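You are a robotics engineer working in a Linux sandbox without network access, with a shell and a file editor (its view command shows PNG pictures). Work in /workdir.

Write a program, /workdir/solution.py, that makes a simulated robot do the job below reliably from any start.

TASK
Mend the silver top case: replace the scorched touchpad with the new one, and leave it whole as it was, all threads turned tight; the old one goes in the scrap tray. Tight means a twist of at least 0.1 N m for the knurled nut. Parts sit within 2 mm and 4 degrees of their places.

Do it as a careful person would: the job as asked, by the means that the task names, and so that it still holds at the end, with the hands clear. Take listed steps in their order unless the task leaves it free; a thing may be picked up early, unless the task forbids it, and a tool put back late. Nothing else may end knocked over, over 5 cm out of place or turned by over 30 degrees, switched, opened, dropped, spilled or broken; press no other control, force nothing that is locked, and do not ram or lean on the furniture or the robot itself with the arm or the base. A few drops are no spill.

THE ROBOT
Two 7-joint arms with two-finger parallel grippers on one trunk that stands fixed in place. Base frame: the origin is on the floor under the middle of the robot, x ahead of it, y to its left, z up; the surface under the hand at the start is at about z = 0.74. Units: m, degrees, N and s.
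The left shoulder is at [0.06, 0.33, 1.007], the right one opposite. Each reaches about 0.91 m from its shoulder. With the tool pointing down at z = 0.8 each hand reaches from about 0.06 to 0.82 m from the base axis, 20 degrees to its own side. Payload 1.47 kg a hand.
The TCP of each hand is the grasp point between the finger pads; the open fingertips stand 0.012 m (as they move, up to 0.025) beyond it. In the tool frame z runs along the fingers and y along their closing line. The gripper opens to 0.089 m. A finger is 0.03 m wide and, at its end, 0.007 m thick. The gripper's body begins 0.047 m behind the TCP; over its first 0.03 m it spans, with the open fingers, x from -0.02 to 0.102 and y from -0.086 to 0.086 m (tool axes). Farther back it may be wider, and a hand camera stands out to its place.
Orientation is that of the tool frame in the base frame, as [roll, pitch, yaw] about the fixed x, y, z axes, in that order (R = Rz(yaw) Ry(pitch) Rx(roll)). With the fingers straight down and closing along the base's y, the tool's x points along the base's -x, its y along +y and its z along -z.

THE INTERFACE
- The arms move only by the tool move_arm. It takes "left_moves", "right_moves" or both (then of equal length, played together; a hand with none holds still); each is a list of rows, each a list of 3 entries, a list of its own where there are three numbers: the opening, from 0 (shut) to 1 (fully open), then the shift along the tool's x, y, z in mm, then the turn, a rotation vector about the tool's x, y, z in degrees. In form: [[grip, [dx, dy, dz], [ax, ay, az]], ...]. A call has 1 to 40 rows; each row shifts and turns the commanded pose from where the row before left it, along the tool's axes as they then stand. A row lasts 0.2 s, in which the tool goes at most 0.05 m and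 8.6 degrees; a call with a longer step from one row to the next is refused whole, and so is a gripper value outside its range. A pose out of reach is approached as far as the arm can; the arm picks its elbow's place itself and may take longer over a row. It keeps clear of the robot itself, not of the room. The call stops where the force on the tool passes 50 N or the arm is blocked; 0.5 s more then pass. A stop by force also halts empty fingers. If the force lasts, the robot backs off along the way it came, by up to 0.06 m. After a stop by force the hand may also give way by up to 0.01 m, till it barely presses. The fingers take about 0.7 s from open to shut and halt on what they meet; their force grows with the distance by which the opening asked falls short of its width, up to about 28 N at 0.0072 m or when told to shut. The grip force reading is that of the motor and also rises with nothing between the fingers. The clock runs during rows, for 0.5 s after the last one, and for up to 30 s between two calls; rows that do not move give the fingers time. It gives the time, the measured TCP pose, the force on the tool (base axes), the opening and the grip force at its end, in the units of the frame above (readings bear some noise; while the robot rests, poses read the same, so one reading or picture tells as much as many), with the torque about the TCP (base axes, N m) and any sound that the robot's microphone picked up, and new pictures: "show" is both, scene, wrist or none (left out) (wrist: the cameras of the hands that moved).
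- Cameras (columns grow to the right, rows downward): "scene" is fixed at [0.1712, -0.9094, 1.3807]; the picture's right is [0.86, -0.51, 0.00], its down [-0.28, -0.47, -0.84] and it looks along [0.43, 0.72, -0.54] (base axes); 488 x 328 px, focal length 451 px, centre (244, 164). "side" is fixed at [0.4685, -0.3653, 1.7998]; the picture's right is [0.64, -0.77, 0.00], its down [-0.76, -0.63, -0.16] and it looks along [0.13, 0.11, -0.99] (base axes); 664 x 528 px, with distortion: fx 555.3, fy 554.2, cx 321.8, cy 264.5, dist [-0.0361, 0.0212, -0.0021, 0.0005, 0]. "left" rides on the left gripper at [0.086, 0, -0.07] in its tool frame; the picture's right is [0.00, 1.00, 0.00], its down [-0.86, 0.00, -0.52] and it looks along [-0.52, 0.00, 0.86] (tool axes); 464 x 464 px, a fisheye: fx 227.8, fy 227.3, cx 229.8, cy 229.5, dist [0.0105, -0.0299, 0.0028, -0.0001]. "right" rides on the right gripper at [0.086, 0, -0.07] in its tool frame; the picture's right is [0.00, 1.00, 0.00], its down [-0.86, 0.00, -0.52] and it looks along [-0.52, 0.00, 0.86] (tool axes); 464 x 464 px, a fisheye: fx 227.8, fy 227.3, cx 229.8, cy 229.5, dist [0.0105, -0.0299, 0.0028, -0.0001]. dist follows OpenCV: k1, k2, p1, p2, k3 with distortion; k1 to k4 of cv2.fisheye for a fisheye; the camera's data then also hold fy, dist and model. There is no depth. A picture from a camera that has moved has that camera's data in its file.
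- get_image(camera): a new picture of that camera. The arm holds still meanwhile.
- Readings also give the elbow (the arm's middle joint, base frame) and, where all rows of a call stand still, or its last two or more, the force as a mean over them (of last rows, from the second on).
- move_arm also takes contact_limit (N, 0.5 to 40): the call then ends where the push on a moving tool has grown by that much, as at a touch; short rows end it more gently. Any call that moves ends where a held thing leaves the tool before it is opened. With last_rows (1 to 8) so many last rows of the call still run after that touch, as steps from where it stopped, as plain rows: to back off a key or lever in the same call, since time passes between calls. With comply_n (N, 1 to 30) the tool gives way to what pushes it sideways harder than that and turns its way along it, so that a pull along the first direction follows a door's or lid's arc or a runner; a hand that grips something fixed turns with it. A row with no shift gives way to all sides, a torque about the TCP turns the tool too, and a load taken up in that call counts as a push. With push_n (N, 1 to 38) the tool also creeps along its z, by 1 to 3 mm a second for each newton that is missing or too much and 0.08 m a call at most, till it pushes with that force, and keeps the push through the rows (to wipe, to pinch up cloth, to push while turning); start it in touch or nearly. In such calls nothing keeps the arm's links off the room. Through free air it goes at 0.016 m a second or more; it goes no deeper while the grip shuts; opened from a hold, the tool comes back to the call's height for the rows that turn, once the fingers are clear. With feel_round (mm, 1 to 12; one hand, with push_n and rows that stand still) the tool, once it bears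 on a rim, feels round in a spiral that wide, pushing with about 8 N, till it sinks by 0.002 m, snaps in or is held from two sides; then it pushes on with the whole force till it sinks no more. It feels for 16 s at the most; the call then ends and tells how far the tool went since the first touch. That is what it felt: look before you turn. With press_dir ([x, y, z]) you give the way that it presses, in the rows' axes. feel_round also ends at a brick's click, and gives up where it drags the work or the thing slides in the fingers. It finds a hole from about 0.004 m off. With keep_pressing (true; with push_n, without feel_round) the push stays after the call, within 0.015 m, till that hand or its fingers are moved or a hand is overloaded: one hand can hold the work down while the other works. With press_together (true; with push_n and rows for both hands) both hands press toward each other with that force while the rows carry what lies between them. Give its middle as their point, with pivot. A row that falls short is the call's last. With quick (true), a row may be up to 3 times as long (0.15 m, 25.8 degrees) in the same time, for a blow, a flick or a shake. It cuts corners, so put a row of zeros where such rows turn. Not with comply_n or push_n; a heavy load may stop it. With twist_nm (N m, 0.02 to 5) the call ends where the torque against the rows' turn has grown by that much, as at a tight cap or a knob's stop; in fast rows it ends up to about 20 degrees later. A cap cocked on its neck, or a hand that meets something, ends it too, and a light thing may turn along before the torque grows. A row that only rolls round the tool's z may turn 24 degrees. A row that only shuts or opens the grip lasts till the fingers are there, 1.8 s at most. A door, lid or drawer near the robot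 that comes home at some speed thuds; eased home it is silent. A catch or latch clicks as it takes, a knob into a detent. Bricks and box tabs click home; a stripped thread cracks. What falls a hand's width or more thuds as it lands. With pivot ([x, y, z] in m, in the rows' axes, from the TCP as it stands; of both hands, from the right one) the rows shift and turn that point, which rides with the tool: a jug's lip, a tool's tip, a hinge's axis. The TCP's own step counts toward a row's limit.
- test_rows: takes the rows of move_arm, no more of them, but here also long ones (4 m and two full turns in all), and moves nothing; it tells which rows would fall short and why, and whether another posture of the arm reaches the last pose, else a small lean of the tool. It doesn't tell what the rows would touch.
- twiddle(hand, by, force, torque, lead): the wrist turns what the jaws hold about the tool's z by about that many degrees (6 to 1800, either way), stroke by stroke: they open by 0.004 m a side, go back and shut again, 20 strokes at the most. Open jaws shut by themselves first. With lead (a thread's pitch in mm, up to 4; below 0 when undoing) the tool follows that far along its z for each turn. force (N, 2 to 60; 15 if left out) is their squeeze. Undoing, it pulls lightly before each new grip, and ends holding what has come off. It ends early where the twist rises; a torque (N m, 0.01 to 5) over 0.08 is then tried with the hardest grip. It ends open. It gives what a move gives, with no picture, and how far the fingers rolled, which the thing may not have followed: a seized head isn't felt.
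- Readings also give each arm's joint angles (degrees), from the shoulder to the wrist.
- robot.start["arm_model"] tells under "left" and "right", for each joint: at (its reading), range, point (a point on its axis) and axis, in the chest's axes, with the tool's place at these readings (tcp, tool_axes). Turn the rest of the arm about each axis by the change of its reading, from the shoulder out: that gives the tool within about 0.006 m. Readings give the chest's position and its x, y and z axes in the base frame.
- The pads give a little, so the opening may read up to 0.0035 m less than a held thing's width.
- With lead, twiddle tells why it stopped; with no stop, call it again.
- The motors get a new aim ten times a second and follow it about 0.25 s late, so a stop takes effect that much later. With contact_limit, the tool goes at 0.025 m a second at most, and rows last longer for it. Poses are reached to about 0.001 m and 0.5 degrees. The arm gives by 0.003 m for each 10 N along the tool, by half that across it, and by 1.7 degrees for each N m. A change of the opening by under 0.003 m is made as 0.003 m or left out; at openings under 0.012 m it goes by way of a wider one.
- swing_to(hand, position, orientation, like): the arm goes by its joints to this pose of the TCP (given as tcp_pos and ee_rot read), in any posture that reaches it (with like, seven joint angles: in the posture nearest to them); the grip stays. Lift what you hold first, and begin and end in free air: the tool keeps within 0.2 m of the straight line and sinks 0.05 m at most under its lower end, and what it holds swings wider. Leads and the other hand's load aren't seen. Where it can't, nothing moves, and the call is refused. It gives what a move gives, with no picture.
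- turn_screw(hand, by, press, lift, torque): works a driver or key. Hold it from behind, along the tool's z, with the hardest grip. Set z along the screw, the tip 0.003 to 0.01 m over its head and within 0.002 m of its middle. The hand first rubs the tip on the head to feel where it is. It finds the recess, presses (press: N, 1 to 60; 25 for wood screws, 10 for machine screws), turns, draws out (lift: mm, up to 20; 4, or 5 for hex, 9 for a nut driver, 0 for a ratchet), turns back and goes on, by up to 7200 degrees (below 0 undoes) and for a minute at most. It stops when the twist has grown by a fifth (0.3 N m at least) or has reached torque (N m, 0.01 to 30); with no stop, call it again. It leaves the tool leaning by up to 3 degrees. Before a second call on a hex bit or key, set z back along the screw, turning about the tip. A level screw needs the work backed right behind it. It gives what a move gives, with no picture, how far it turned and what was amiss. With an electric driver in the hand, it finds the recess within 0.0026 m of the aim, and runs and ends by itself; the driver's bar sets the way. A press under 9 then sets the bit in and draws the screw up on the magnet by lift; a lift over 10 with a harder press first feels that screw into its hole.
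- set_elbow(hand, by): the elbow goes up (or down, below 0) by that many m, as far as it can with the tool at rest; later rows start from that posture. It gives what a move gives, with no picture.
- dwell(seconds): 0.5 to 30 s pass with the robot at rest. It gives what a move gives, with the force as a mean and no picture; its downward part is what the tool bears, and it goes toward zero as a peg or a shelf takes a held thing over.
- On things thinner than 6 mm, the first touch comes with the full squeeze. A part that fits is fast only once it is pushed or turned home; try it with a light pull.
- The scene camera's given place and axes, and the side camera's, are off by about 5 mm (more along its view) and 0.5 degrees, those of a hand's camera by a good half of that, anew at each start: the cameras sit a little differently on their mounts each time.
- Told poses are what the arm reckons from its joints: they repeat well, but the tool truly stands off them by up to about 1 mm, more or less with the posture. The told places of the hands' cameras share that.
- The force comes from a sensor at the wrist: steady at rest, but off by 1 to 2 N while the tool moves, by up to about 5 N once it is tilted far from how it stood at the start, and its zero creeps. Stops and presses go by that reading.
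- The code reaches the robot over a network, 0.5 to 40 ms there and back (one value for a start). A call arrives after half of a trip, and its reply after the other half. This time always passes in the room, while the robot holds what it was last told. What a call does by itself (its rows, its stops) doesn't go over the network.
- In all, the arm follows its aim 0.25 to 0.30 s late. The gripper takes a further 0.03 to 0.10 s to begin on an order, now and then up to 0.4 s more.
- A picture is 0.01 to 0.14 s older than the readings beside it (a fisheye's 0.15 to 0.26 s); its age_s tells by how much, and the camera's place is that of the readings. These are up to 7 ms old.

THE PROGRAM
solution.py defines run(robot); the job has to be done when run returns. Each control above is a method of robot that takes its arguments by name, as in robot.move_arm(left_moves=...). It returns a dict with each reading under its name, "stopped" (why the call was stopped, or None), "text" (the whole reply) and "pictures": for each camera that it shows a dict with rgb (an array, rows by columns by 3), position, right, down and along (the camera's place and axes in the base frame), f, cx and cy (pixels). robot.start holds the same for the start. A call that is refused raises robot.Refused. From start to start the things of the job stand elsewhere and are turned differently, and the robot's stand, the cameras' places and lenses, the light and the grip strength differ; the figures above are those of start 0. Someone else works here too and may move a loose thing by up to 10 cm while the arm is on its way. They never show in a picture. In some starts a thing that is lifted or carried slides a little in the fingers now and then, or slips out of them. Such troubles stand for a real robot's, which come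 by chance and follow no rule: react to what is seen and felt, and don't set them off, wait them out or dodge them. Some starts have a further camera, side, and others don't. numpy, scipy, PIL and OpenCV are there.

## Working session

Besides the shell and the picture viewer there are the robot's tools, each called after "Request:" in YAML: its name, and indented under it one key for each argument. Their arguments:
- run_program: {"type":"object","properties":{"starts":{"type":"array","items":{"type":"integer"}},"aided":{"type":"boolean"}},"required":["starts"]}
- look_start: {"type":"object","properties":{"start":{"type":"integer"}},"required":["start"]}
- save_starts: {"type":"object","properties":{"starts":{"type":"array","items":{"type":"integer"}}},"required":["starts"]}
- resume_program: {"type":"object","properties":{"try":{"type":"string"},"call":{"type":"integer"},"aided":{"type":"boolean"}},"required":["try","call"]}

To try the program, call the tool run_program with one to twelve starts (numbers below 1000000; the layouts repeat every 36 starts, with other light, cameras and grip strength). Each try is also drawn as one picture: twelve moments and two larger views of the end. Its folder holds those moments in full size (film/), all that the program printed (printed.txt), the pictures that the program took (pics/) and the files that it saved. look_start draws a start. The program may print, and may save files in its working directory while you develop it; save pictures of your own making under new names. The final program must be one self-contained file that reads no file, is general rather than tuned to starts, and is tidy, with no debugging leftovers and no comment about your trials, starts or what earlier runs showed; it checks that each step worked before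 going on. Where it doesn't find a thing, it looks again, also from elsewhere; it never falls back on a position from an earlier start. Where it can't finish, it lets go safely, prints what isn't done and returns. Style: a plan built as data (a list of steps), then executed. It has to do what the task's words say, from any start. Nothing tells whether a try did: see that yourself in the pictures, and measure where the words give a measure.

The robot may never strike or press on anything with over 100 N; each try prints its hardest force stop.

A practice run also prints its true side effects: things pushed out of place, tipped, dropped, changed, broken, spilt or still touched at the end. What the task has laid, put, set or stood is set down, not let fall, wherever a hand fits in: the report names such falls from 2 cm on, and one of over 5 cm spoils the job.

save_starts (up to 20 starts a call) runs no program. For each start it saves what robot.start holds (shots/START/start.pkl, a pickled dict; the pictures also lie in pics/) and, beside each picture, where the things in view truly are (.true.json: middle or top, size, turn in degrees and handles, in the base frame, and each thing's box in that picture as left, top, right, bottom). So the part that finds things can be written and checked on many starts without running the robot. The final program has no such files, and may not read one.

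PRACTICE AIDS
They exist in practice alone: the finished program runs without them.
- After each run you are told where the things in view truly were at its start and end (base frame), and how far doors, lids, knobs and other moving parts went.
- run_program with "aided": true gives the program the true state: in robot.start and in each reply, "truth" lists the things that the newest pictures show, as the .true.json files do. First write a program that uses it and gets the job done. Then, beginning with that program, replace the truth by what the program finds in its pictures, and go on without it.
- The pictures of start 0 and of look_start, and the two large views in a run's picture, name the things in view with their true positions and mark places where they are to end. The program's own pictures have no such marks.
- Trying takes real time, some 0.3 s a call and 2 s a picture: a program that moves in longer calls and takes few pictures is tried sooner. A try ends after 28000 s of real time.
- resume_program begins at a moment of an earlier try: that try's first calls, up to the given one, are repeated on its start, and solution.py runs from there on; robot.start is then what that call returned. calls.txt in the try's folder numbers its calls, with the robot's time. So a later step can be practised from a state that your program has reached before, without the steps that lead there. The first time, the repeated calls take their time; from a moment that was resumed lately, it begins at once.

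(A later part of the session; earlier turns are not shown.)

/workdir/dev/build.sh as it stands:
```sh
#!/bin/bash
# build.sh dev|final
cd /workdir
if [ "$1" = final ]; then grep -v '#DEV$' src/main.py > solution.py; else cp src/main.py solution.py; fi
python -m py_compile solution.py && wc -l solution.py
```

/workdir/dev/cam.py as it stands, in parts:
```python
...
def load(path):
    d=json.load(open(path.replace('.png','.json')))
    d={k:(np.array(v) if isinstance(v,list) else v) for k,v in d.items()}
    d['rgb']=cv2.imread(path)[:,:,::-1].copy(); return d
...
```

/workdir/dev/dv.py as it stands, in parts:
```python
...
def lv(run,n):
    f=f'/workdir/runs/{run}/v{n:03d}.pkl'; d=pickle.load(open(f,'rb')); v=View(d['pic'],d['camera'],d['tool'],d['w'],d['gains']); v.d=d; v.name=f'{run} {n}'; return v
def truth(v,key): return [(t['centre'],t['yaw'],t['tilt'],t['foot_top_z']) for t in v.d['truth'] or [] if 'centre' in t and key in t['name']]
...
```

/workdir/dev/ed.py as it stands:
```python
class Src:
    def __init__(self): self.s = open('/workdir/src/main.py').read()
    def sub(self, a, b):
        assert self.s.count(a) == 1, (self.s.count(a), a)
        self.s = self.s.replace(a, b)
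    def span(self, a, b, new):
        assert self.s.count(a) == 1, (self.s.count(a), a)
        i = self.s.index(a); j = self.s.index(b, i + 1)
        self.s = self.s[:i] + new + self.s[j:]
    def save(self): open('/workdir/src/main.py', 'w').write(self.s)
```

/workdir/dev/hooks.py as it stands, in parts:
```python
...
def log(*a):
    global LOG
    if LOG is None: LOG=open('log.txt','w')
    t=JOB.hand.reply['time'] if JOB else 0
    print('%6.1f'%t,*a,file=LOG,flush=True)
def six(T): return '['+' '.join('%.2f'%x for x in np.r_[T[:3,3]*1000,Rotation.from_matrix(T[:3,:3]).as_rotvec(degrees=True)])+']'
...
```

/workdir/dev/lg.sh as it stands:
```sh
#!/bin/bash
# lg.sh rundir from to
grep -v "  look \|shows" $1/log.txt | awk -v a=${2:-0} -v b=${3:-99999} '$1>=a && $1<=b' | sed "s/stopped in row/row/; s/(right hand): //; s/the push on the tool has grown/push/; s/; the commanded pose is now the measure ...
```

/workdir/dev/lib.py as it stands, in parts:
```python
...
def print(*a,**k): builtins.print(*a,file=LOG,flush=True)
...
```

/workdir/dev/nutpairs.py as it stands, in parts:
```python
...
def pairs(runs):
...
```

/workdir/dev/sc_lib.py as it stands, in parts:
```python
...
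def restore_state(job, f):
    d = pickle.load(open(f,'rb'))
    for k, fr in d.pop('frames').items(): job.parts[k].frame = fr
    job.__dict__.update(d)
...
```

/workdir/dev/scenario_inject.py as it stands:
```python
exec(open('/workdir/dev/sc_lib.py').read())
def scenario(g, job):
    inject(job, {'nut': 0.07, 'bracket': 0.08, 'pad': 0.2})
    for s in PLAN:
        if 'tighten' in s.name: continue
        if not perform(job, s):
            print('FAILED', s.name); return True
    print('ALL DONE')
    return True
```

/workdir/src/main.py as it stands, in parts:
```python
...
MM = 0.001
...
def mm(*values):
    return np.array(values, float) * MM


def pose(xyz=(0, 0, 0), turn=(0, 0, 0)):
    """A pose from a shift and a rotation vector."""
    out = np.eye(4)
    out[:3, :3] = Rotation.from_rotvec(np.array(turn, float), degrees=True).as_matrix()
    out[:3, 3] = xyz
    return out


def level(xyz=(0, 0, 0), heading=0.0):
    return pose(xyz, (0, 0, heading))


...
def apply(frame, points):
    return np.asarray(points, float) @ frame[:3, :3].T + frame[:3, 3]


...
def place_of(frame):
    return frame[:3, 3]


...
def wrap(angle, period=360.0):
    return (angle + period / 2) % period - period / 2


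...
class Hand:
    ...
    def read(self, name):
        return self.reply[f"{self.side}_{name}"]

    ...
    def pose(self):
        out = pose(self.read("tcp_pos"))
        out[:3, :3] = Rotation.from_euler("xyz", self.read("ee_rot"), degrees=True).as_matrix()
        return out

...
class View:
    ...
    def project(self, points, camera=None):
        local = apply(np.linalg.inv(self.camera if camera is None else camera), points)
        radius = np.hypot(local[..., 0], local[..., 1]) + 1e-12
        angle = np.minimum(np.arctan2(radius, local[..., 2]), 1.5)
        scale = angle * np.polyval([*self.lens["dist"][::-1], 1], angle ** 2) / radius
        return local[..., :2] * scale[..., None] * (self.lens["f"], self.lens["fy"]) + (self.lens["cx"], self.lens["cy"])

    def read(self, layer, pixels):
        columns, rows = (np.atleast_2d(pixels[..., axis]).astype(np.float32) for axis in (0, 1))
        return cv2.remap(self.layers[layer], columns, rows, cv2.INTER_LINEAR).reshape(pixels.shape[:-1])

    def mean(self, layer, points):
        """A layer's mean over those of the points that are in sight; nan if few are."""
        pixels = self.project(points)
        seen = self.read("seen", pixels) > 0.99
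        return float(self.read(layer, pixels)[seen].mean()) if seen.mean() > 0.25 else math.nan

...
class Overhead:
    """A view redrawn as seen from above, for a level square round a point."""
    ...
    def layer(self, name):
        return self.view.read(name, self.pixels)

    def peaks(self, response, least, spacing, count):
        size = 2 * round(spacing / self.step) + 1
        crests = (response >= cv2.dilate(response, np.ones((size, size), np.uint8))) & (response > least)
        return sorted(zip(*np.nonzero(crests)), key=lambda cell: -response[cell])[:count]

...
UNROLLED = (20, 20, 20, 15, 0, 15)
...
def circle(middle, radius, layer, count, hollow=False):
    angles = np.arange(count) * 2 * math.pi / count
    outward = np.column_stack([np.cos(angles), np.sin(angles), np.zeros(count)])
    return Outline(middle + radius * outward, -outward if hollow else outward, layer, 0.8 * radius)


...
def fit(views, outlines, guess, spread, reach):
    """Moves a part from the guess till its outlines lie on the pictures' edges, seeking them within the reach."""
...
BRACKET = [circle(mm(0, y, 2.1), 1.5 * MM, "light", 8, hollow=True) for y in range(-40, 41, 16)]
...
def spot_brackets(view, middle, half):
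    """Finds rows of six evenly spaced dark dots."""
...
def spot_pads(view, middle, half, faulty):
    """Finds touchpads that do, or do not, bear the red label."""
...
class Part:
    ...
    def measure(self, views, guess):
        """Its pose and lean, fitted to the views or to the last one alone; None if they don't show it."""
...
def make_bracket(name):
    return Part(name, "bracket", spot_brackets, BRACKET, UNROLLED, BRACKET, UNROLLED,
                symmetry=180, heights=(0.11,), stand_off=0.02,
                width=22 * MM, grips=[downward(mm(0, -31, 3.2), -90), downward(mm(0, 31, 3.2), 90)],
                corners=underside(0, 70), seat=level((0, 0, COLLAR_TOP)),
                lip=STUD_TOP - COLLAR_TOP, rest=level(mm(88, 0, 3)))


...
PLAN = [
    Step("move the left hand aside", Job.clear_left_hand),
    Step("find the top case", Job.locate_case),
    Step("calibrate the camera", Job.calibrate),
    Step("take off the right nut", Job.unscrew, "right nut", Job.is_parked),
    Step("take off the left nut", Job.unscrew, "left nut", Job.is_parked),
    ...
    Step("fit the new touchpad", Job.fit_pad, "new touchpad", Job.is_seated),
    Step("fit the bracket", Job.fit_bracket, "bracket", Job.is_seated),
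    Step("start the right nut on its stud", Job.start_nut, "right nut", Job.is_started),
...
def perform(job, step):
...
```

View /tmp/v/a.png

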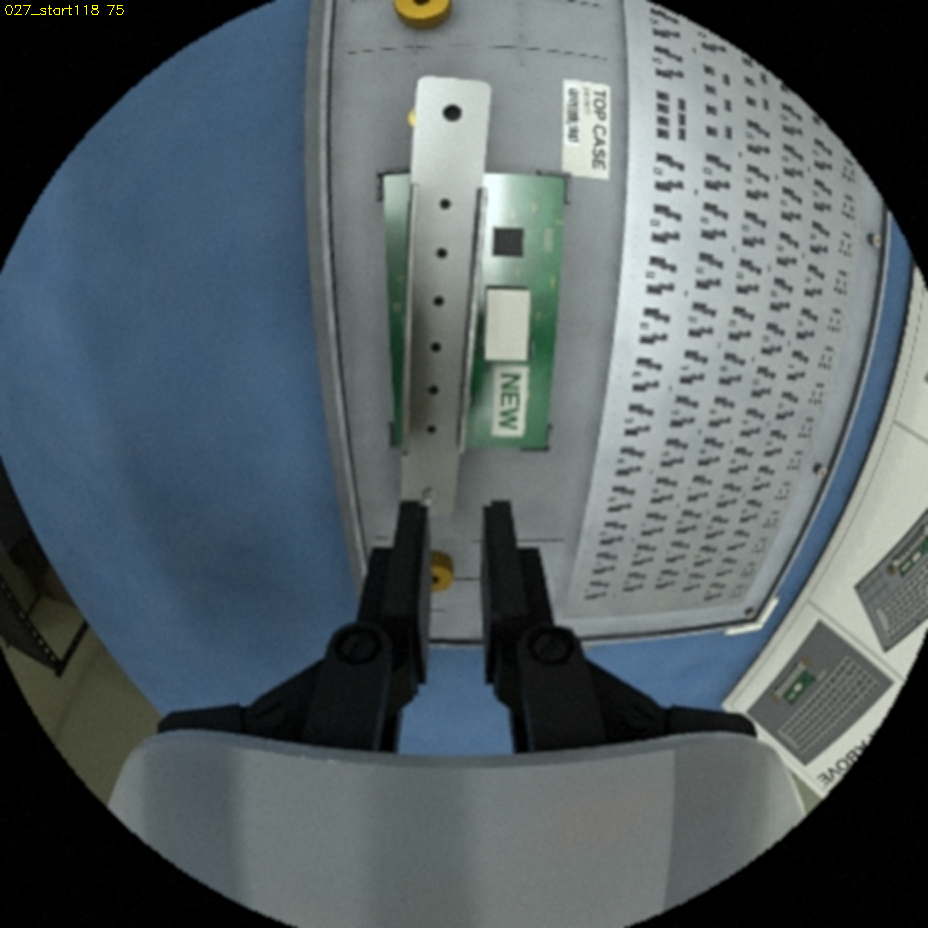

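```bash
cd /workdir/dev; export PYTHONPATH=$PYTHONPATH:/workdir/dev; nproc; cat > /tmp/a.py <<'E'
from dv import *
from scipy.spatial import cKDTree
from multiprocessing import Pool
cv2.setNumThreads(1)
def rows_of(view, middle, half):
    overhead = Overhead(view, middle, half, 0.6 * MM)
    light = np.log(cv2.GaussianBlur(overhead.layer("light"), (0, 0), 1) + 10)
    ring = cv2.circle(np.zeros((15, 15), np.uint8), (7, 7), 6, 1)
    contrast = (cv2.erode(light, ring) - light) * overhead.seen
    cells = overhead.peaks(contrast, 0.12, 3 * MM, 600)
    if len(cells)<6: return [],0
    dots, strengths = np.array([overhead.points[cell] for cell in cells]), np.array([contrast[cell] for cell in cells])
    tree=cKDTree(dots); pairs=tree.query_pairs(0.1,output_type='ndarray')
    first,last=dots[pairs.T]; L=np.linalg.norm(last-first,axis=1); k=L>0.065; first,last,L=first[k],last[k],L[k]
    gaps,idx=tree.query(first[:,None]+(last-first)[:,None]*(np.arange(-1,7)/5)[:,None])
    eye=place_of(view.camera); out=[]
    for i in np.nonzero(gaps[:,1:7].max(1)<2*MM)[0]:
        f,l=first[i],last[i]
        centre = eye + ((f + l) / 2 - eye) * 0.08 / L[i] - mm(0, 0, 2.1)
        fr=level(centre, wrap(math.degrees(math.atan2(f[0] - l[0], l[1] - f[1])),180))
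        lines=np.array([[mm(x,y,2.1) for y in range(-42,43,2)] for x in (-4.5,4.5)])
        px=view.project(apply(fr,lines)); prof=np.log(view.read('light',px)+10); seen=view.read('seen',px)>0.99
        d=np.abs(np.diff(prof,axis=1)); ok=seen[:,1:]&seen[:,:-1]
        out.append((fr,strengths[idx[i,1:7]].min(),gaps[i,[0,7]].min()/MM,d[ok].mean(),idx[i,1:7].max(),gaps[i,1:7].max()/MM))
    return out,len(dots)
def work(f):
    run,n=f.split('/')[-2],int(f[-7:-4]); v=lv(run,n); t=truth(v,'bracket')
    if not t or v.d['case'] is None: return []
    c=np.array(t[0][0])-[0,0,0.005]
    rows,nd=rows_of(v,c+np.random.uniform(-1,1,3)*[0.01,0.01,0.004],0.12)
    return [(run,n,float(np.linalg.norm((place_of(r[0])-c)[:2])<0.007 and abs(r[0][2,3]-c[2])<0.008),r[0][2,3],*r[1:],nd) for r in rows]
fs=[f for f in sorted(glob.glob('/workdir/runs/02[067]_*/v*.pkl')) if 'bracket' in (s:=pickle.load(open(f,'rb'))['step']) or 'calib' in s]
print(len(fs))
with Pool(4) as p: R=sum(p.map(work,fs),[])
pickle.dump(R,open('/tmp/rows.pkl','wb'))
A=np.array([r[2:] for r in R]); T=A[A[:,0]==1]; F=A[A[:,0]==0]
print(len(T),len(F))
for j,name in enumerate(['z','strength','7th','rough','rank','gap','ndots'],1):
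    print(name,'true',np.percentile(T[:,j],[0,1,10,50,90,99,100]),'false',np.percentile(F[:,j],[0,0.1,1,10,50,90,100]))
E
time python /tmp/a.py
```

```text
2
584
531 14566
z true [0.743 0.746 0.749 0.75  0.757 0.765 0.765] false [0.744 0.759 0.76  0.764 0.769 0.772 0.779]
strength true [0.258 0.343 0.476 0.668 0.846 0.944 1.   ] false [0.12  0.12  0.121 0.13  0.161 0.209 0.718]
7th true [ 5.884  7.416 12.172 13.32  15.643 16.56  16.92 ] false [ 0.     0.     0.     0.12   0.268  0.849 19.849]
rough true [0.001 0.004 0.012 0.021 0.036 0.046 0.047] false [0.006 0.019 0.022 0.074 0.13  0.168 0.226]
rank true [ 5.  5.  5.  6. 13. 21. 29.] false [  7.  17.  22.  42.  84. 116. 152.]
gap true [0.    0.    0.24  0.433 0.6   0.819 1.445] false [0.    0.    0.    0.24  0.509 1.46  1.997]
ndots true [ 11.   12.   56.   91.  132.  144.7 156. ] false [ 28.  36.  50.  67. 118. 135. 156.]
real	0m15.834s
user	0m21.961s
sys	0m3.454s
```

```bash
cd /workdir/dev; export PYTHONPATH=$PYTHONPATH:/workdir/dev; cat > /tmp/b.py <<'E'
from dv import *
R=pickle.load(open('/tmp/rows.pkl','rb'))
print('false passing 7th>3:',sum(1 for r in R if not r[2] and r[5]>3),' and rough<0.06:',sum(1 for r in R if not r[2] and r[5]>3 and r[6]<0.06), 'strength>0.22', sum(1 for r in R if not r[2] and r[5]>3 and r[4]>0.22))
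for r in R:
    if not r[2] and (r[4]>0.27 or (r[5]>3 and r[6]<0.06)): print(r[0],r[1],np.array(r[3:]))
print('weak true')
for r in R:
    if r[2] and r[4]<0.38: print(r[0],r[1],np.array(r[3:]))
v=lv('027_start118',75)
for m in (mm(565.67,-298.19,755.24),mm(559,-300,756),mm(565.67,-298.19,750)):
    rows=spot_brackets(v,m,0.12); print([six(f) for f in rows[:2]])
    b=make_bracket('b'); print(b.measure([v],rows[0]))
E
python /tmp/b.py | head -80
```

```text
false passing 7th>3: 496  and rough<0.06: 205 strength>0.22 6
020_start100 7 [ 0.765  0.435  0.24   0.115 17.     0.36  65.   ]
020_start100 7 [ 0.765  0.378  0.36   0.113 19.     0.48  65.   ]
020_start100 7 [ 0.765  0.416  0.24   0.117 18.     0.36  65.   ]
020_start100 7 [ 0.765  0.349  0.24   0.123 21.     0.36  65.   ]
020_start100 7 [ 0.765  0.318  0.24   0.106 22.     0.36  65.   ]
020_start100 7 [ 0.765  0.369  0.24   0.104 20.     0.48  65.   ]
020_start100 7 [ 0.765  0.31   0.24   0.098 23.     0.24  65.   ]
020_start100 20 [ 0.769  0.289  0.24   0.105 29.     0.768 80.   ]
020_start100 20 [ 0.769  0.288  0.379  0.086 30.     0.537 80.   ]
020_start100 20 [ 0.769  0.344  0.24   0.118 27.     0.768 80.   ]
020_start100 20 [ 0.768  0.34   0.379  0.105 28.     0.6   80.   ]
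020_start100 20 [ 0.769  0.378  0.805  0.104 24.     0.537 80.   ]
020_start100 20 [ 0.769  0.386  0.24   0.115 22.     0.646 80.   ]
020_start100 21 [  0.766   0.184   6.96    0.048  81.      1.614 131.   ]
020_start100 22 [  0.764   0.158   7.217   0.052 101.      1.731 118.   ]
020_start100 44 [  0.768   0.17    7.305   0.049 105.      1.32  131.   ]
020_start100 45 [  0.764   0.147   7.047   0.047 102.      1.56  114.   ]
020_start100 46 [  0.774   0.292   0.6     0.15   37.      1.565 129.   ]
020_start100 46 [  0.773   0.312   0.646   0.104  31.      1.56  129.   ]
020_start100 46 [  0.768   0.174   7.225   0.047  91.      1.342 129.   ]
020_start100 47 [  0.765   0.174   6.899   0.05   91.      1.697 122.   ]
020_start100 50 [  0.774   0.32    0.537   0.147  31.      1.61  130.   ]
020_start100 50 [  0.772   0.291   0.495   0.132  33.      1.46  130.   ]
020_start100 50 [  0.767   0.164   6.991   0.049 101.      1.465 130.   ]
020_start100 51 [  0.769   0.283   0.48    0.131  36.      1.32  128.   ]
020_start100 51 [  0.765   0.197   7.903   0.053  79.      1.747 128.   ]
020_start101 2 [ 0.767  0.281  0.36   0.091 32.     0.24  70.   ]
020_start101 2 [ 0.768  0.285  0.24   0.098 28.     0.36  70.   ]
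020_start101 2 [ 0.768  0.388  0.24   0.103 23.     0.48  70.   ]
020_start101 2 [ 0.769  0.304  0.12   0.11  27.     0.36  70.   ]
020_start101 2 [ 0.768  0.281  0.24   0.104 32.     0.24  70.   ]
020_start101 2 [ 0.769  0.374  0.12   0.119 24.     0.24  70.   ]
020_start101 2 [ 0.768  0.388  0.36   0.12  23.     0.36  70.   ]
020_start101 17 [ 0.768  0.318  0.     0.092 25.     0.6   78.   ]
020_start101 17 [ 0.768  0.284  0.     0.103 28.     0.    78.   ]
020_start101 17 [ 0.768  0.318  0.     0.095 25.     0.6   78.   ]
020_start101 18 [  0.773   0.289   0.646   0.157  29.      1.45  131.   ]
020_start101 18 [  0.767   0.18    6.704   0.049  85.      1.56  131.   ]
020_start101 19 [  0.77    0.303   0.12    0.168  31.      1.874 124.   ]
020_start101 19 [  0.765   0.169   7.387   0.054  88.      1.816 124.   ]
020_start101 20 [  0.774   0.271   0.849   0.156  32.      1.897 133.   ]
020_start101 20 [  0.772   0.271   0.646   0.133  32.      1.206 133.   ]
020_start101 20 [  0.774   0.287   0.849   0.144  30.      1.697 133.   ]
020_start101 20 [  0.768   0.17    8.397   0.057  88.      1.399 133.   ]
020_start101 21 [  0.77    0.301   0.679   0.159  27.      1.667 115.   ]
020_start101 21 [  0.765   0.144   7.943   0.048 100.      1.68  115.   ]
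020_start101 22 [  0.773   0.308   0.7     0.147  29.      1.614 131.   ]
020_start101 22 [  0.772   0.279   0.646   0.115  31.      1.56  131.   ]
020_start101 22 [  0.768   0.153   7.778   0.053 106.      1.235 131.   ]
020_start101 23 [  0.765   0.168   7.788   0.049  87.      1.684 120.   ]
020_start101 24 [  0.774   0.304   0.849   0.135  28.      1.897 127.   ]
020_start101 24 [  0.767   0.155   7.888   0.052 105.      1.671 127.   ]
020_start101 25 [  0.77    0.293   0.849   0.139  32.      1.697 126.   ]
020_start101 25 [  0.765   0.134   8.622   0.051 114.      1.684 126.   ]
020_start101 26 [  0.774   0.298   0.768   0.135  29.      1.465 127.   ]
020_start101 26 [  0.767   0.154   7.256   0.05  100.      1.537 127.   ]
020_start101 27 [  0.77    0.288   0.849   0.148  34.      1.697 123.   ]
020_start101 27 [  0.765   0.161   7.888   0.055  97.      1.939 123.   ]
020_start101 28 [  0.771   0.276   0.17    0.167  35.      0.495 127.   ]
020_start101 28 [  0.772   0.292   0.537   0.14   31.      1.445 127.   ]
020_start101 28 [  0.774   0.276   0.679   0.133  35.      1.188 127.   ]
020_start101 28 [  0.775   0.276   0.7     0.185  35.      1.986 127.   ]
020_start101 28 [  0.767   0.164   6.997   0.049 102.      1.697 127.   ]
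020_start101 29 [  0.767   0.286   0.268   0.131  37.      0.805 123.   ]
020_start101 29 [  0.77    0.286   0.967   0.14   37.      1.61  123.   ]
020_start101 29 [  0.765   0.16    8.217   0.052  97.      1.816 123.   ]
020_start101 50 [  0.772   0.304   0.6     0.129  33.      1.2   135.   ]
020_start101 50 [  0.773   0.309   0.646   0.151  32.      1.784 135.   ]
020_start101 50 [  0.768   0.157   8.189   0.053 111.      1.325 135.   ]
020_start101 51 [  0.77    0.314   1.132   0.143  30.      1.614 118.   ]
020_start101 51 [  0.769   0.271   0.612   0.135  38.      1.45  118.   ]
020_start101 54 [  0.772   0.29    0.495   0.185  31.      1.504 132.   ]
020_start101 54 [  0.772   0.298   0.7     0.126  30.      1.206 132.   ]
020_start101 54 [  0.768   0.124   8.304   0.053 128.      1.45  132.   ]
020_start101 55 [  0.768   0.295   0.379   0.156  32.      1.445 119.   ]
020_start101 55 [  0.765   0.158   7.722   0.051  92.      1.68  119.   ]
020_start101 57 [ 0.766  0.328  0.17   0.109 23.     0.495 82.   ]
020_start101 57 [ 0.765  0.311  0.17   0.1   25.     0.679 82.   ]
020_start101 57 [ 0.765  0.311  0.849  0.106 25.     0.6   82.   ]Traceback (most recent call last):
  File "/tmp/b.py", line 5, in <module>
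    if not r[2] and (r[4]>0.27 or (r[5]>3 and r[6]<0.06)): print(r[0],r[1],np.array(r[3:]))
                                                           ~~~~~^^^^^^^^^^^^^^^^^^^^^^^^^^^
BrokenPipeError: [Errno 32] Broken pipe
```

```bash
cd /workdir/dev; export PYTHONPATH=$PYTHONPATH:/workdir/dev; cat > /tmp/b.py <<'E'
from dv import *
R=pickle.load(open('/tmp/rows.pkl','rb'))
A=np.array([r[2:] for r in R]); t,z,s,g7,ro,rk,gap,nd=A.T
for name,m in dict(a=(g7>3)&(s>0.2),b=(g7>3)&(s>0.2)&(gap<1.5),c=(g7>3)&(ro<0.07)&(gap<1.2),d=(s>0.2)&(ro<0.07),e=(s>0.2)&(ro<0.07)&(g7>3),f=(s>0.22)&(ro<0.06),g=(g7>3)&(s>0.2)&(gap<1.2)).items():
    print(name,'true lost',int((t*~m).sum()),'false kept',int(((1-t)*m).sum()))
print('weak true')
for r in R:
    if r[2] and (r[4]<0.38 or r[8]>1): print(r[0],r[1],np.array(r[3:]))
print('false kept')
for r in R:
    if not r[2] and r[4]>0.2 and r[5]>3: print(r[0],r[1],np.array(r[3:]))
v=lv('027_start118',75)
for m in (mm(565.67,-298.19,755.24),mm(559,-300,756),mm(565.67,-298.19,750)):
    rows=spot_brackets(v,m,0.12); print([six(f) for f in rows[:2]])
    b=make_bracket('b'); print(six(b.measure([v],rows[0])[0]))
E
python /tmp/b.py | head -80
```

```text
a true lost 0 false kept 22
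b true lost 0 false kept 9
c true lost 1 false kept 7
d true lost 0 false kept 283
e true lost 0 false kept 13
f true lost 0 false kept 103
g true lost 1 false kept 5
weak true
020_start103 52 [ 0.75   0.367 14.14   0.014 14.     0.6   61.   ]
026_start110 50 [ 0.748  0.274 13.917  0.011 13.     0.    47.   ]
026_start110 53 [ 0.749  0.375 13.863  0.014 10.     0.36  99.   ]
026_start110 62 [ 0.749  0.258 14.544  0.01  14.     0.379 42.   ]
026_start110 68 [ 0.75   0.373 12.974  0.021  9.     0.7   51.   ]
027_start114 59 [ 0.751  0.303 14.274  0.014 13.     0.36  55.   ]
027_start114 71 [ 0.751  0.341 15.108  0.013  9.     0.    53.   ]
027_start114 79 [ 0.75   0.326 15.178  0.015  9.     0.509 49.   ]
027_start116 18 [ 0.753  0.55  11.206  0.023 11.     1.445 88.   ]
027_start118 62 [ 0.749  0.376 14.232  0.01  11.     0.48  69.   ]
027_start118 75 [ 0.753  0.349 14.904  0.025 24.     0.849 98.   ]
027_start118 76 [ 0.75   0.288 14.64   0.01  29.     0.759 80.   ]
027_start118 82 [ 0.75   0.369 15.24   0.011 12.     0.24  63.   ]
027_start118 88 [ 0.75   0.352 13.346  0.01  14.     0.379 64.   ]
027_start119 91 [ 0.751  0.367 14.205  0.009 12.     0.495 78.   ]
false kept
020_start100 22 [  0.769   0.224  10.225   0.113  50.      1.399 118.   ]
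020_start102 21 [  0.769   0.233   7.771   0.132  42.      1.671 124.   ]
020_start102 54 [  0.764   0.203   6.936   0.053  66.      1.863 117.   ]
020_start103 53 [  0.767   0.204   7.253   0.048  66.      1.298 120.   ]
026_start108 8 [ 0.759  0.292 18.12   0.117 17.     0.937 46.   ]
026_start109 23 [  0.768   0.209   7.726   0.064  80.      1.565 142.   ]
026_start110 8 [ 0.759  0.245 18.72   0.092 15.     0.509 38.   ]
026_start111 25 [  0.769   0.205   3.231   0.111  45.      1.632 114.   ]
026_start112 21 [  0.769   0.211   3.26    0.118  59.      1.484 128.   ]
027_start113 4 [ 0.744  0.718 15.72   0.006  7.     0.24  81.   ]
027_start113 8 [ 0.756  0.205  7.801  0.141 30.     0.36  53.   ]
027_start113 24 [  0.764   0.2     6.3     0.047  66.      1.784 116.   ]
027_start113 75 [  0.768   0.212   6.841   0.056  63.      1.8   136.   ]
027_start114 27 [  0.769   0.216   7.277   0.118  48.      1.747 114.   ]
027_start114 81 [  0.765   0.2     7.464   0.05   64.      1.614 109.   ]
027_start115 76 [  0.765   0.209   8.304   0.054  56.      1.816 118.   ]
027_start116 20 [  0.769   0.202  15.295   0.064  81.      1.8   145.   ]
027_start117 75 [  0.764   0.202   8.378   0.057  70.      1.836 122.   ]
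027_start117 78 [  0.767   0.202   8.986   0.053  62.      1.527 126.   ]
027_start118 21 [  0.765   0.205   8.651   0.055  73.      1.684 118.   ]
027_start120 8 [ 0.758  0.424 18.472  0.13  15.     0.48  45.   ]
027_start120 76 [  0.77    0.204   7.532   0.06   73.      1.445 141.   ]
['[669.50 -271.40 772.44 0.45 -0.00 0.00]', '[669.60 -287.42 772.23 0.71 -0.00 0.44]']
[669.46 -271.37 772.60 0.48 0.00 -0.09]
['[557.78 -298.70 754.63 2.85 -0.10 -3.82]', '[621.73 -272.39 773.72 2.27 0.02 1.02]']
[557.78 -298.71 754.57 2.81 -0.10 -3.82]
['[557.78 -298.70 754.63 2.84 -0.08 -3.82]', '[623.11 -304.28 772.73 0.53 -0.00 -0.81]']
[557.78 -298.70 754.65 2.90 -0.08 -3.83]
```

```bash
cd /workdir/dev; export PYTHONPATH=$PYTHONPATH:/workdir/dev; cat > /tmp/e.py <<'E'
from ed import Src
S=Src()
S.span('def spot_brackets(view, middle, half):','def spot_pads(','''def spot_brackets(view, middle, half):
    """Finds rows of six evenly spaced dark dots. The rows of the keyboard's holes are fainter and go on."""
    overhead = Overhead(view, middle, half, 0.6 * MM)
    light = np.log(cv2.GaussianBlur(overhead.layer("light"), (0, 0), 1) + 10)
    ring = cv2.circle(np.zeros((15, 15), np.uint8), (7, 7), 6, 1)
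    contrast = (cv2.erode(light, ring) - light) * overhead.seen
    cells = overhead.peaks(contrast, 0.12, 3 * MM, 200)
    dots, strengths = np.array([overhead.points[cell] for cell in cells]), np.array([contrast[cell] for cell in cells])
    eye, rows = place_of(view.camera), []
    for first, last in combinations(dots[strengths > 0.18], 2):
        length = np.linalg.norm(last - first)
        if 0.065 < length < 0.1:
            gaps = np.linalg.norm(first + (last - first) * np.arange(-1, 7)[:, None, None] / 5 - dots, axis=2)
            strength = strengths[gaps[1:-1].argmin(1)].min()
            if gaps[1:-1].min(1).max() < 1.5 * MM and gaps[[0, -1]].min() > 3 * MM and strength > 0.18:
                centre = eye + ((first + last) / 2 - eye) * 0.08 / length - mm(0, 0, 2.1)
                heading = math.degrees(math.atan2(first[0] - last[0], last[1] - first[1]))
                rows.append((strength, level(centre, wrap(heading, 180))))
    rows.sort(key=lambda row: -row[0])
    return [fit([view], BRACKET, frame, UNROLLED, 1.5 * MM) for _, frame in rows[:3]]


''')
S.sub('from itertools import accumulate','from itertools import accumulate, combinations')
S.save()
E
python /tmp/e.py; ./build.sh dev; cat > /tmp/a.py <<'E'
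from dv import *
import time
from multiprocessing import Pool
cv2.setNumThreads(1)
def work(f):
    run,n=f.split('/')[-2],int(f[-7:-4]); v=lv(run,n); t=truth(v,'bracket')
    if not t or v.d['case'] is None: return None
    c=np.array(t[0][0])-[0,0,0.005]; t0=time.time()
    rows=spot_brackets(v,c+np.random.uniform(-1,1,3)*[0.01,0.01,0.004],0.12); t0=time.time()-t0
    ok=[np.linalg.norm((place_of(r)-c)[:2])<0.007 and abs(r[2,3]-c[2])<0.008 for r in rows]
    b=make_bracket('b')
    acc=[o for o,r in zip(ok,rows) if (m:=b.measure([v],r)) and m[0][2,3]<v.d['table']+0.028]
    insight=(v.read('seen',v.project(apply(level(c,t[0][1]+90),[mm(0,y,2) for y in (-46,46)])))>0.99).all()
    return run,n,acc,insight,t0
fs=[f for f in sorted(glob.glob('/workdir/runs/02[067]_*/v*.pkl')) if 'bracket' in (s:=pickle.load(open(f,'rb'))['step']) or 'calib' in s]
with Pool(2) as p: R=[r for r in p.map(work,fs) if r]
print(len(R),'first true',sum(1 for r in R if r[2] and r[2][0]),'time',max(r[4] for r in R))
print('first false',[(r[0],r[1]) for r in R if r[2] and not r[2][0]])
print('missed in sight',[(r[0][4:],r[1]) for r in R if not r[2] and r[3]])
E
time python /tmp/a.py
```

```text
1160 solution.py
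584 first true 532 time 0.12353181838989258
first false [('020_start101', 7), ('026_start104', 9), ('026_start109', 7), ('026_start112', 7), ('027_start113', 8), ('027_start114', 9), ('027_start115', 8), ('027_start116', 7), ('027_start117', 7), ('027_start120', 8)]
missed in sight []
real	0m24.537s
user	0m45.291s
sys	0m2.561s
```

```bash
cd /workdir/dev; cat > scenario.py <<'E'
exec(open('/workdir/dev/sc_lib.py').read())
import glob
def scenario(g, job):
    t = job.robot.start['time']
    f = min(glob.glob('/workdir/runs/027_start11[478]/s0*.pkl'), key=lambda f: abs(float(f.split('/s0')[-1][:-4]) - t) + 100 * (np.linalg.norm(pickle.load(open(f,'rb'))['case'][:2,3] - job.hand.pose[:2,3]) > 0.05 if pickle.load(open(f,'rb'))['case'] is not None else 1))
    print(f); restore_state(job, f)
    names = [s.name for s in PLAN]
    for s in PLAN[names.index('fit the bracket'):]:
        if not perform(job, s):
            print('FAILED', s.name); return True
    print('ALL DONE')
    return True
E
```

```text
(no output)
```

Request:
resume_program:
  try: "027_start117"
  call: 514
  aided: true

```text
start 117: the program ran to its end; ended at 936 s after 216 calls; force stops 0; side effects: none; picture: runs/028_start117/film.png
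truly, at the start (base frame, m): new touchpad middle [0.664, -0.645, 0.746], turned -85.0 degrees; touchpad bracket middle [0.504, -0.3, 0.756], turned -90.0 degrees; knurled nut middle [0.504, -0.23, 0.758], turned -90.0 degrees; knurled nut middle [0.504, -0.37, 0.758], turned -90.0 degrees; scorched touchpad middle [0.52, -0.3, 0.753], turned -90.0 degrees; scrap tray top [0.64, 0.01, 0.744], turned -90.0 degrees; pink foam rest middle [0.515, -0.575, 0.745], turned -90.0 degrees; scrap tray middle [0.64, 0.01, 0.752], turned -90.0 degrees; silver top case middle [0.59, -0.3, 0.752], turned -90.0 degrees
truly, at the end (base frame, m): new touchpad middle [0.52, -0.301, 0.753], turned -90.0 degrees; touchpad bracket middle [0.504, -0.3, 0.756], turned -91.0 degrees; knurled nut middle [0.504, -0.23, 0.758], turned 141.0 degrees; knurled nut middle [0.504, -0.37, 0.758], turned 147.0 degrees; scorched touchpad middle [0.638, 0.009, 0.75], turned -90.0 degrees; scrap tray top [0.64, 0.01, 0.744], turned -90.0 degrees; silver top case middle [0.59, -0.3, 0.752], turned -90.0 degrees; scrap tray middle [0.64, 0.01, 0.752], turned -90.0 degrees; touchpad leaflet middle [0.875, -0.301, 0.873], turned -90.0 degrees; pink foam rest middle [0.515, -0.575, 0.745], turned -90.0 degrees
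/workdir/runs/027_start117/s0578.6.pkl
ALL DONE
```

```bash
cd /workdir; dev/lg.sh runs/028_start117 0 640 240 | grep -v "drift\|collar"; grep "twiddle" runs/028_start117/log.txt | cut -c1-400
```

```text
 578.6 STEP fit the bracket 0
 583.2 FOUND bracket [510.53 -299.27 756.84 0.17 0.00 -0.14] in case [7.65 0.32 9.54 0.17 0.00 -0.23] [([0.513, -0.3, 0.761], -90.0, 28)] lean 0
 583.2 is_at bracket 7.93 [5.34 5.75 5.34 5.75]
 583.2 is_at bracket 80.63 [6.34 6.75 6.34 6.75]
 594.2 mv 17 {cl 2.0} F [-0.7 0.8 0.9] T [-0.13, -0.1, 0.01] w 0.0239 z 0.778 j7 -84.9 row 7 the force on the tool changed by as much as was asked; the commanded pose now lies on the row's line, as far along as the tool go
 595.2 STEP fit the bracket 1
 600.8 FOUND bracket [588.25 -299.49 750.75 0.53 0.00 0.76] in case [85.37 -0.03 3.45 0.53 0.00 0.67] [([0.589, -0.3, 0.755], -89.0, 0)] lean 0
 600.8 is_at bracket 86.2 [-1.2 0.1 -1.2 0.1]
 600.8 is_at bracket 3.45 [-0.2 1.1 -0.2 1.1]
 605.8 case [503.10 -299.54 747.30 0.00 0.00 0.11] 0.1397535413247946
 611.0 FOUND bracket [588.14 -299.51 750.44 0.20 0.00 0.71] in case [85.04 -0.13 3.15 0.20 0.00 0.61] [([0.589, -0.3, 0.755], -89.0, 0)] lean 0
 619.8 held bracket in case [0.54 0.46 19.16 0.54 -0.05 0.08] slid [-0.19 0.71 0.63 0.37 0.00 -0.17] [1. 1. 1. 1. 1. 1.]
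 621.9 held bracket in case [-0.23 -0.76 18.46 -0.02 0.03 0.09] slid [-0.01 0.05 0.09 0.19 0.00 0.04] [1. 1. 1. 1. 1. 1.]
 624.0 held bracket in case [-0.33 0.26 17.98 -0.03 0.04 0.10] slid [-0.00 0.01 0.02 -0.02 0.00 0.01] [1. 1. 1. 1. 1. 1.]
 629.0 mv 21 {cl 4} F [-0.5 0.5 0.8] T [-0.07, -0.08, 0.0] w 0.0221 z 0.7803 j7 -85.1 row 17 the force on the tool changed by as much as was asked; the commanded pose now lies on the row's line, as far along as the tool g
 630.0 held bracket in case [0.44 0.27 4.88 0.26 0.04 -0.25] slid [-0.04 0.03 0.11 0.18 0.00 0.04] [1. 1. 1. 1. 1. 1.]
 630.0 is_at bracket 0.74 [0.57 1.19 0.57 1.19]
 631.1 STEP fit the bracket 2
 636.5 FOUND bracket [503.08 -299.43 751.15 0.32 -0.00 -0.33] in case [-0.01 0.11 3.85 0.32 -0.00 -0.44] [([0.504, -0.3, 0.756], -90.0, 0)] lean 0
 636.5 is_at bracket 0.55 [-0.54 0.25 -0.54 0.25]
 636.5 STEP start the right nut on its stud 0
 817.8 twiddle the twist at the wrist rose to the torque asked for fingers rolled: 675.0 | strokes: 6 | stopped: the twist at the wrist rose to the torque asked for [503.20 -369.80 780.20 105.32 -145.23 0.30]
 926.6 twiddle the twist at the wrist rose to the torque asked for fingers rolled: 392.0 | strokes: 5 | stopped: the twist at the wrist rose to the torque asked for [504.10 -230.20 782.20 175.70 -38.47 0.27]
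```

Request:
resume_program:
  try: "027_start118"
  call: 399
  aided: true

```text
start 118: the program ran to its end; ended at 856 s after 217 calls; force stops 0; side effects: none; picture: runs/029_start118/film.png
truly, at the start (base frame, m): new touchpad middle [0.608, -0.648, 0.753], turned -56.0 degrees; touchpad bracket middle [0.554, -0.3, 0.756], turned -90.0 degrees; knurled nut middle [0.554, -0.23, 0.758], turned -90.0 degrees; knurled nut middle [0.554, -0.37, 0.758], turned -90.0 degrees; scorched touchpad middle [0.57, -0.3, 0.753], turned -90.0 degrees; scrap tray top [0.69, 0.01, 0.744], turned -90.0 degrees; scrap tray middle [0.69, 0.01, 0.752], turned -90.0 degrees; silver top case middle [0.64, -0.3, 0.752], turned -90.0 degrees; pink foam rest middle [0.647, -0.641, 0.745], turned -85.0 degrees
truly, at the end (base frame, m): new touchpad middle [0.57, -0.301, 0.753], turned -90.0 degrees; touchpad bracket middle [0.555, -0.3, 0.756], turned -91.0 degrees; knurled nut middle [0.554, -0.23, 0.758], turned 118.0 degrees; knurled nut middle [0.555, -0.37, 0.758], turned 128.0 degrees; scorched touchpad middle [0.689, 0.014, 0.75], turned -90.0 degrees; scrap tray top [0.69, 0.01, 0.744], turned -90.0 degrees; silver top case middle [0.64, -0.3, 0.752], turned -90.0 degrees; scrap tray middle [0.69, 0.01, 0.752], turned -90.0 degrees; touchpad leaflet middle [0.892, -0.394, 0.873], turned -90.0 degrees
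/workdir/runs/027_start118/s0501.5.pkl
fit the bracket: the fingers shut to 24.5 mm, not 22 mm
ALL DONE
```

```bash
cd /workdir; grep -h "twiddle\|TROUBLE" runs/029_start118/log.txt | cut -c1-200; ls runs/003_start0/pics | head -30; ls pics | head; ls /tmp/v | head -50
```

```text
 510.3 TROUBLE fit the bracket the fingers shut to 24.5 mm, not 22 mm
 728.8 twiddle the twist at the wrist rose to the torque asked for fingers rolled: 373.0 | strokes: 5 | stopped: the twist at the wrist rose to the torque asked for [553.60 -369.10 780.50 -169.53 60.2
 844.3 twiddle the twist at the wrist rose to the torque asked for fingers rolled: 675.0 | strokes: 6 | stopped: the twist at the wrist rose to the torque asked for [554.50 -230.10 785.80 106.37 -145.
000_left.json
000_left.png
000_right.json
000_right.png
000_scene.json
000_scene.png
000_side.json
000_side.png
004_right.json
004_right.png
006_right.json
006_right.png
008_right.json
008_right.png
010_right.json
010_right.png
012_right.json
012_right.png
015_right.json
015_right.png
017_right.json
017_right.png
020_right.json
020_right.png
022_right.json
022_right.png
024_right.json
024_right.png
027_right.json
027_right.png
a.png
b.png
```

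View /workdir/start0/pics/000_scene.png

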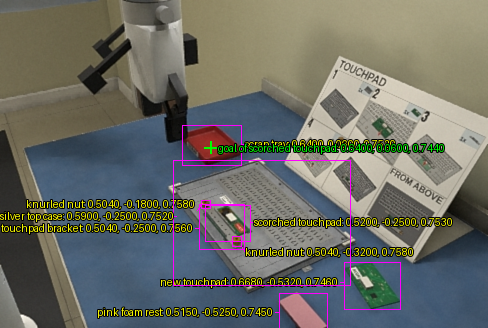

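```bash
cd /workdir; dev/lg.sh runs/029_start118 740 860 200 | grep -v drift; awk '$1>790' runs/029_start118/joints.txt | cut -c1-150 | head -20; grep -h twiddle runs/020*/log.txt runs/02[1-4]*/log.txt | sed 's/the twist at the wrist rose to the//g' | cut -c1-200
```

```text
 742.5 FOUND left nut [553.59 -228.46 756.12 0.00 -0.00 -0.00] in case [0.19 70.14 9.42 0.00 -0.00 0.05] [([0.554, -0.229, 0.762], -95.0, 0), ([0.554, -0.369, 0.758], 129.0, 0)] lean 0
 742.5 is_at left nut 0.19 [3.92]
 742.5 is_at left nut 0.19 [3.92]
 844.3 twiddle the twist at the wrist rose to the torque asked for fingers rolled: 675.0 | strokes: 6 | stopped: the twist at the wrist rose to the torque asked for [554.50 -230.10 785.80 106.37 -145.
 844.3 STEP tighten the left nut 1
 854.2 FOUND left nut [554.15 -229.62 751.82 0.00 -0.00 0.00] in case [0.75 68.97 5.12 0.00 -0.00 0.05] [([0.554, -0.23, 0.758], 118.0, 0), ([0.555, -0.37, 0.758], 128.0, 0)] lean 0
 854.2 is_at left nut 1.03 [-0.38]
 854.2 STEP take the hand away 0
 845.0 1 [0.5543, -0.2292, 0.8013] [179.9, 0.0, -107.5] [37.7, 22.9, -27.1, 119.7, 15.7, 40.9, 107.9] 
 850.3 24 [0.5532, -0.293, 0.8308] [180.0, 0.0, 90.3] [2.7, 15.4, 1.7, 121.6, -0.7, 42.9, -85.5] 
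 852.3 2 [0.5543, -0.2298, 0.81] [180.0, 0.1, 90.1] [7.9, 19.4, 3.8, 120.0, -2.2, 40.7, -77.0] 
 853.2 1 [0.5537, -0.2289, 0.8098] [180.0, 0.1, 90.1] [7.9, 19.3, 3.8, 120.1, -2.2, 40.6, -76.9] 
 855.6 4 [0.554, -0.2285, 0.9592] [179.9, 0.1, 90.1] [7.1, 6.9, 4.8, 110.0, -0.8, 63.1, -77.9] 
 577.6 twiddle  torque asked for fingers rolled: 392.0 | strokes: 5 | stopped:  torque asked for [504.20 -318.90 781.00 174.47 -42.37 -0.34]
 682.6 twiddle  torque asked for fingers rolled: 405.0 | strokes: 5 | stopped:  torque asked for [504.40 -180.10 781.90 167.94 -64.30 -0.61]
 613.7 twiddle  torque asked for fingers rolled: 673.0 | strokes: 6 | stopped:  torque asked for [554.40 -367.60 781.70 96.61 -151.36 -0.49]
 720.1 twiddle  torque asked for fingers rolled: 384.0 | strokes: 5 | stopped:  torque asked for [553.70 -228.80 780.70 176.15 -35.20 -0.28]
 621.1 twiddle  torque asked for fingers rolled: 363.0 | strokes: 5 | stopped:  torque asked for [502.40 -470.70 779.50 169.39 -60.82 -0.85]
 720.5 twiddle  torque asked for fingers rolled: 350.0 | strokes: 4 | stopped:  torque asked for [504.40 -330.80 780.30 41.64 -174.79 -0.04]
 607.1 twiddle  torque asked for fingers rolled: 372.0 | strokes: 5 | stopped:  torque asked for [554.40 -369.70 781.00 -164.50 72.21 0.45]
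 715.5 twiddle  torque asked for fingers rolled: 406.0 | strokes: 5 | stopped:  torque asked for [554.70 -229.90 780.80 172.24 50.53 -0.42]
```

```bash
cd /workdir; awk '$1>742 && $1<846' runs/029_start118/joints.txt | cut -c1-140; grep -n "" runs/029_start118/calls.txt | tail -16;  awk '$1>830 && $1<930' runs/028_start117/joints.txt | cut -c1-140 | tail -8
```

```text
 744.0 1 [0.554, -0.2283, 0.8028] [180.0, 0.1, 90.1] [8.4, 20.2, 3.3, 120.2, -1.9, 39.7, -77.1] 
 746.3 9 [0.5542, -0.2278, 0.7845] [180.0, 0.1, 90.1] [10.8, 22.4, 0.9, 120.5, -0.7, 37.1, -77.9] 
 747.5 1 [0.554, -0.2278, 0.7845] [180.0, 0.1, 90.1] [10.8, 22.4, 0.9, 120.5, -0.7, 37.1, -77.9] 
 748.4 1 [0.554, -0.2278, 0.7845] [180.0, 0.1, 90.1] [10.8, 22.4, 0.9, 120.5, -0.7, 37.1, -77.9] 
 749.7 4 [0.5535, -0.2269, 0.7845] [179.9, 0.0, 167.2] [-3.6, 23.2, 15.6, 120.5, -9.9, 37.5, -148.5] 
 750.6 1 [0.5539, -0.2291, 0.7843] [-180.0, -0.1, 167.2] [-3.6, 23.3, 15.5, 120.4, -9.9, 37.6, -148.6] 
 753.8 13 [0.5531, -0.2293, 0.7837] [-180.0, -0.2, -143.2] [50.2, 29.0, -40.0, 119.4, 28.1, 41.4, 135.2] 
 754.5 1 [0.5531, -0.2293, 0.7837] [179.9, -0.2, -143.2] [50.2, 29.0, -40.0, 119.4, 28.1, 41.3, 135.2] 
 755.4 1 [0.5542, -0.2279, 0.7838] [179.9, 0.0, -143.1] [50.1, 29.1, -39.8, 119.3, 28.3, 41.2, 135.0] 
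 758.5 13 [0.5533, -0.2279, 0.7842] [179.9, 0.1, 147.5] [-1.3, 22.9, 13.3, 120.7, -8.6, 37.1, -129.7] 
 759.6 1 [0.5533, -0.2287, 0.7841] [180.0, 0.1, 147.0] [-1.2, 22.9, 13.1, 120.6, -8.5, 37.3, -129.4] 
 762.8 13 [0.5532, -0.2293, 0.7833] [179.9, -0.3, -163.1] [52.9, 30.4, -43.1, 119.1, 30.9, 42.4, 153.2] 
 763.5 1 [0.5536, -0.2293, 0.7833] [179.9, -0.3, -163.0] [52.8, 30.4, -43.0, 119.0, 30.9, 42.3, 153.1] 
 764.4 1 [0.5536, -0.2282, 0.7833] [179.8, 0.2, -163.1] [52.8, 30.2, -42.8, 119.4, 31.3, 41.7, 152.9] 
 767.5 13 [0.554, -0.2277, 0.7828] [180.0, 0.0, 145.2] [-0.2, 23.1, 12.2, 120.5, -7.9, 37.1, -127.9] 
 768.5 1 [0.5539, -0.2288, 0.783] [-179.9, 0.1, 145.1] [-0.2, 23.1, 12.0, 120.5, -7.9, 37.2, -127.8] 
 772.1 13 [0.5533, -0.2292, 0.7822] [-179.9, 0.0, -165.6] [53.8, 30.9, -43.8, 119.2, 31.8, 42.1, 155.1] 
 772.8 1 [0.5533, -0.2292, 0.7822] [-179.9, 0.0, -165.6] [53.8, 30.8, -43.8, 119.3, 31.9, 42.0, 155.1] 
 773.7 1 [0.5535, -0.2279, 0.7823] [-179.9, 0.0, -165.1] [53.8, 30.9, -43.7, 119.2, 31.8, 42.0, 154.8] 
 776.8 13 [0.554, -0.2277, 0.782] [-179.9, 0.2, 144.8] [0.7, 23.2, 11.3, 120.5, -7.7, 37.0, -127.5] 
 777.8 1 [0.554, -0.2289, 0.7825] [-179.9, -0.3, 144.8] [0.3, 23.2, 11.5, 120.3, -7.2, 37.4, -128.2] 
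 780.9 13 [0.553, -0.2294, 0.7818] [179.9, -0.3, -165.8] [53.1, 30.8, -43.3, 119.0, 31.5, 42.4, 155.5] 
 781.6 1 [0.5534, -0.2294, 0.7818] [179.9, -0.3, -165.8] [53.0, 30.8, -43.2, 118.9, 31.5, 42.4, 155.5] 
 845.0 1 [0.5543, -0.2292, 0.8013] [179.9, 0.0, -107.5] [37.7, 22.9, -27.1, 119.7, 15.7, 40.9, 107.9] 
601:601 772.8 s move_arm
602:602 773.7 s move_arm
603:603 776.8 s move_arm
604:604 777.8 s move_arm
605:605 780.9 s move_arm
606:606 781.6 s move_arm
607:607 844.3 s twiddle
608:608 845.0 s move_arm
609:609 850.3 s move_arm
610:610 851.3 s dwell
611:611 851.3 s get_image
612:612 852.3 s move_arm
613:613 853.2 s move_arm
614:614 854.2 s dwell
615:615 854.2 s get_image
616:616 855.6 s move_arm
 875.2 13 [0.5034, -0.2298, 0.7833] [-180.0, 0.1, -157.5] [51.7, 19.6, -38.3, 131.3, 21.3, 34.9, 154.8] 
 875.9 1 [0.5034, -0.2298, 0.7833] [180.0, 0.1, -157.4] [51.6, 19.6, -38.2, 131.3, 21.3, 34.9, 154.7] 
 876.9 1 [0.5034, -0.2298, 0.7833] [180.0, 0.1, -157.4] [51.6, 19.6, -38.2, 131.3, 21.3, 34.9, 154.7] 
 880.1 13 [0.5027, -0.2291, 0.7836] [-179.9, 0.2, 152.7] [2.5, 15.4, 10.2, 132.0, -5.4, 32.8, -135.8] 
 881.3 1 [0.5027, -0.2293, 0.7836] [-179.9, 0.2, 152.6] [2.5, 15.4, 10.2, 132.1, -5.4, 32.8, -135.7] 
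 884.8 13 [0.5027, -0.2295, 0.7827] [-179.8, 0.0, -157.9] [50.7, 19.3, -37.2, 131.4, 20.3, 34.7, 156.1] 
 885.6 1 [0.5027, -0.2295, 0.7827] [-179.8, 0.0, -157.8] [50.7, 19.3, -37.2, 131.4, 20.2, 34.7, 156.0] 
 927.4 1 [0.503, -0.2297, 0.8024] [179.9, -0.3, -24.7] [34.4, 13.4, -21.5, 131.7, 7.9, 35.9, 31.7] 
```

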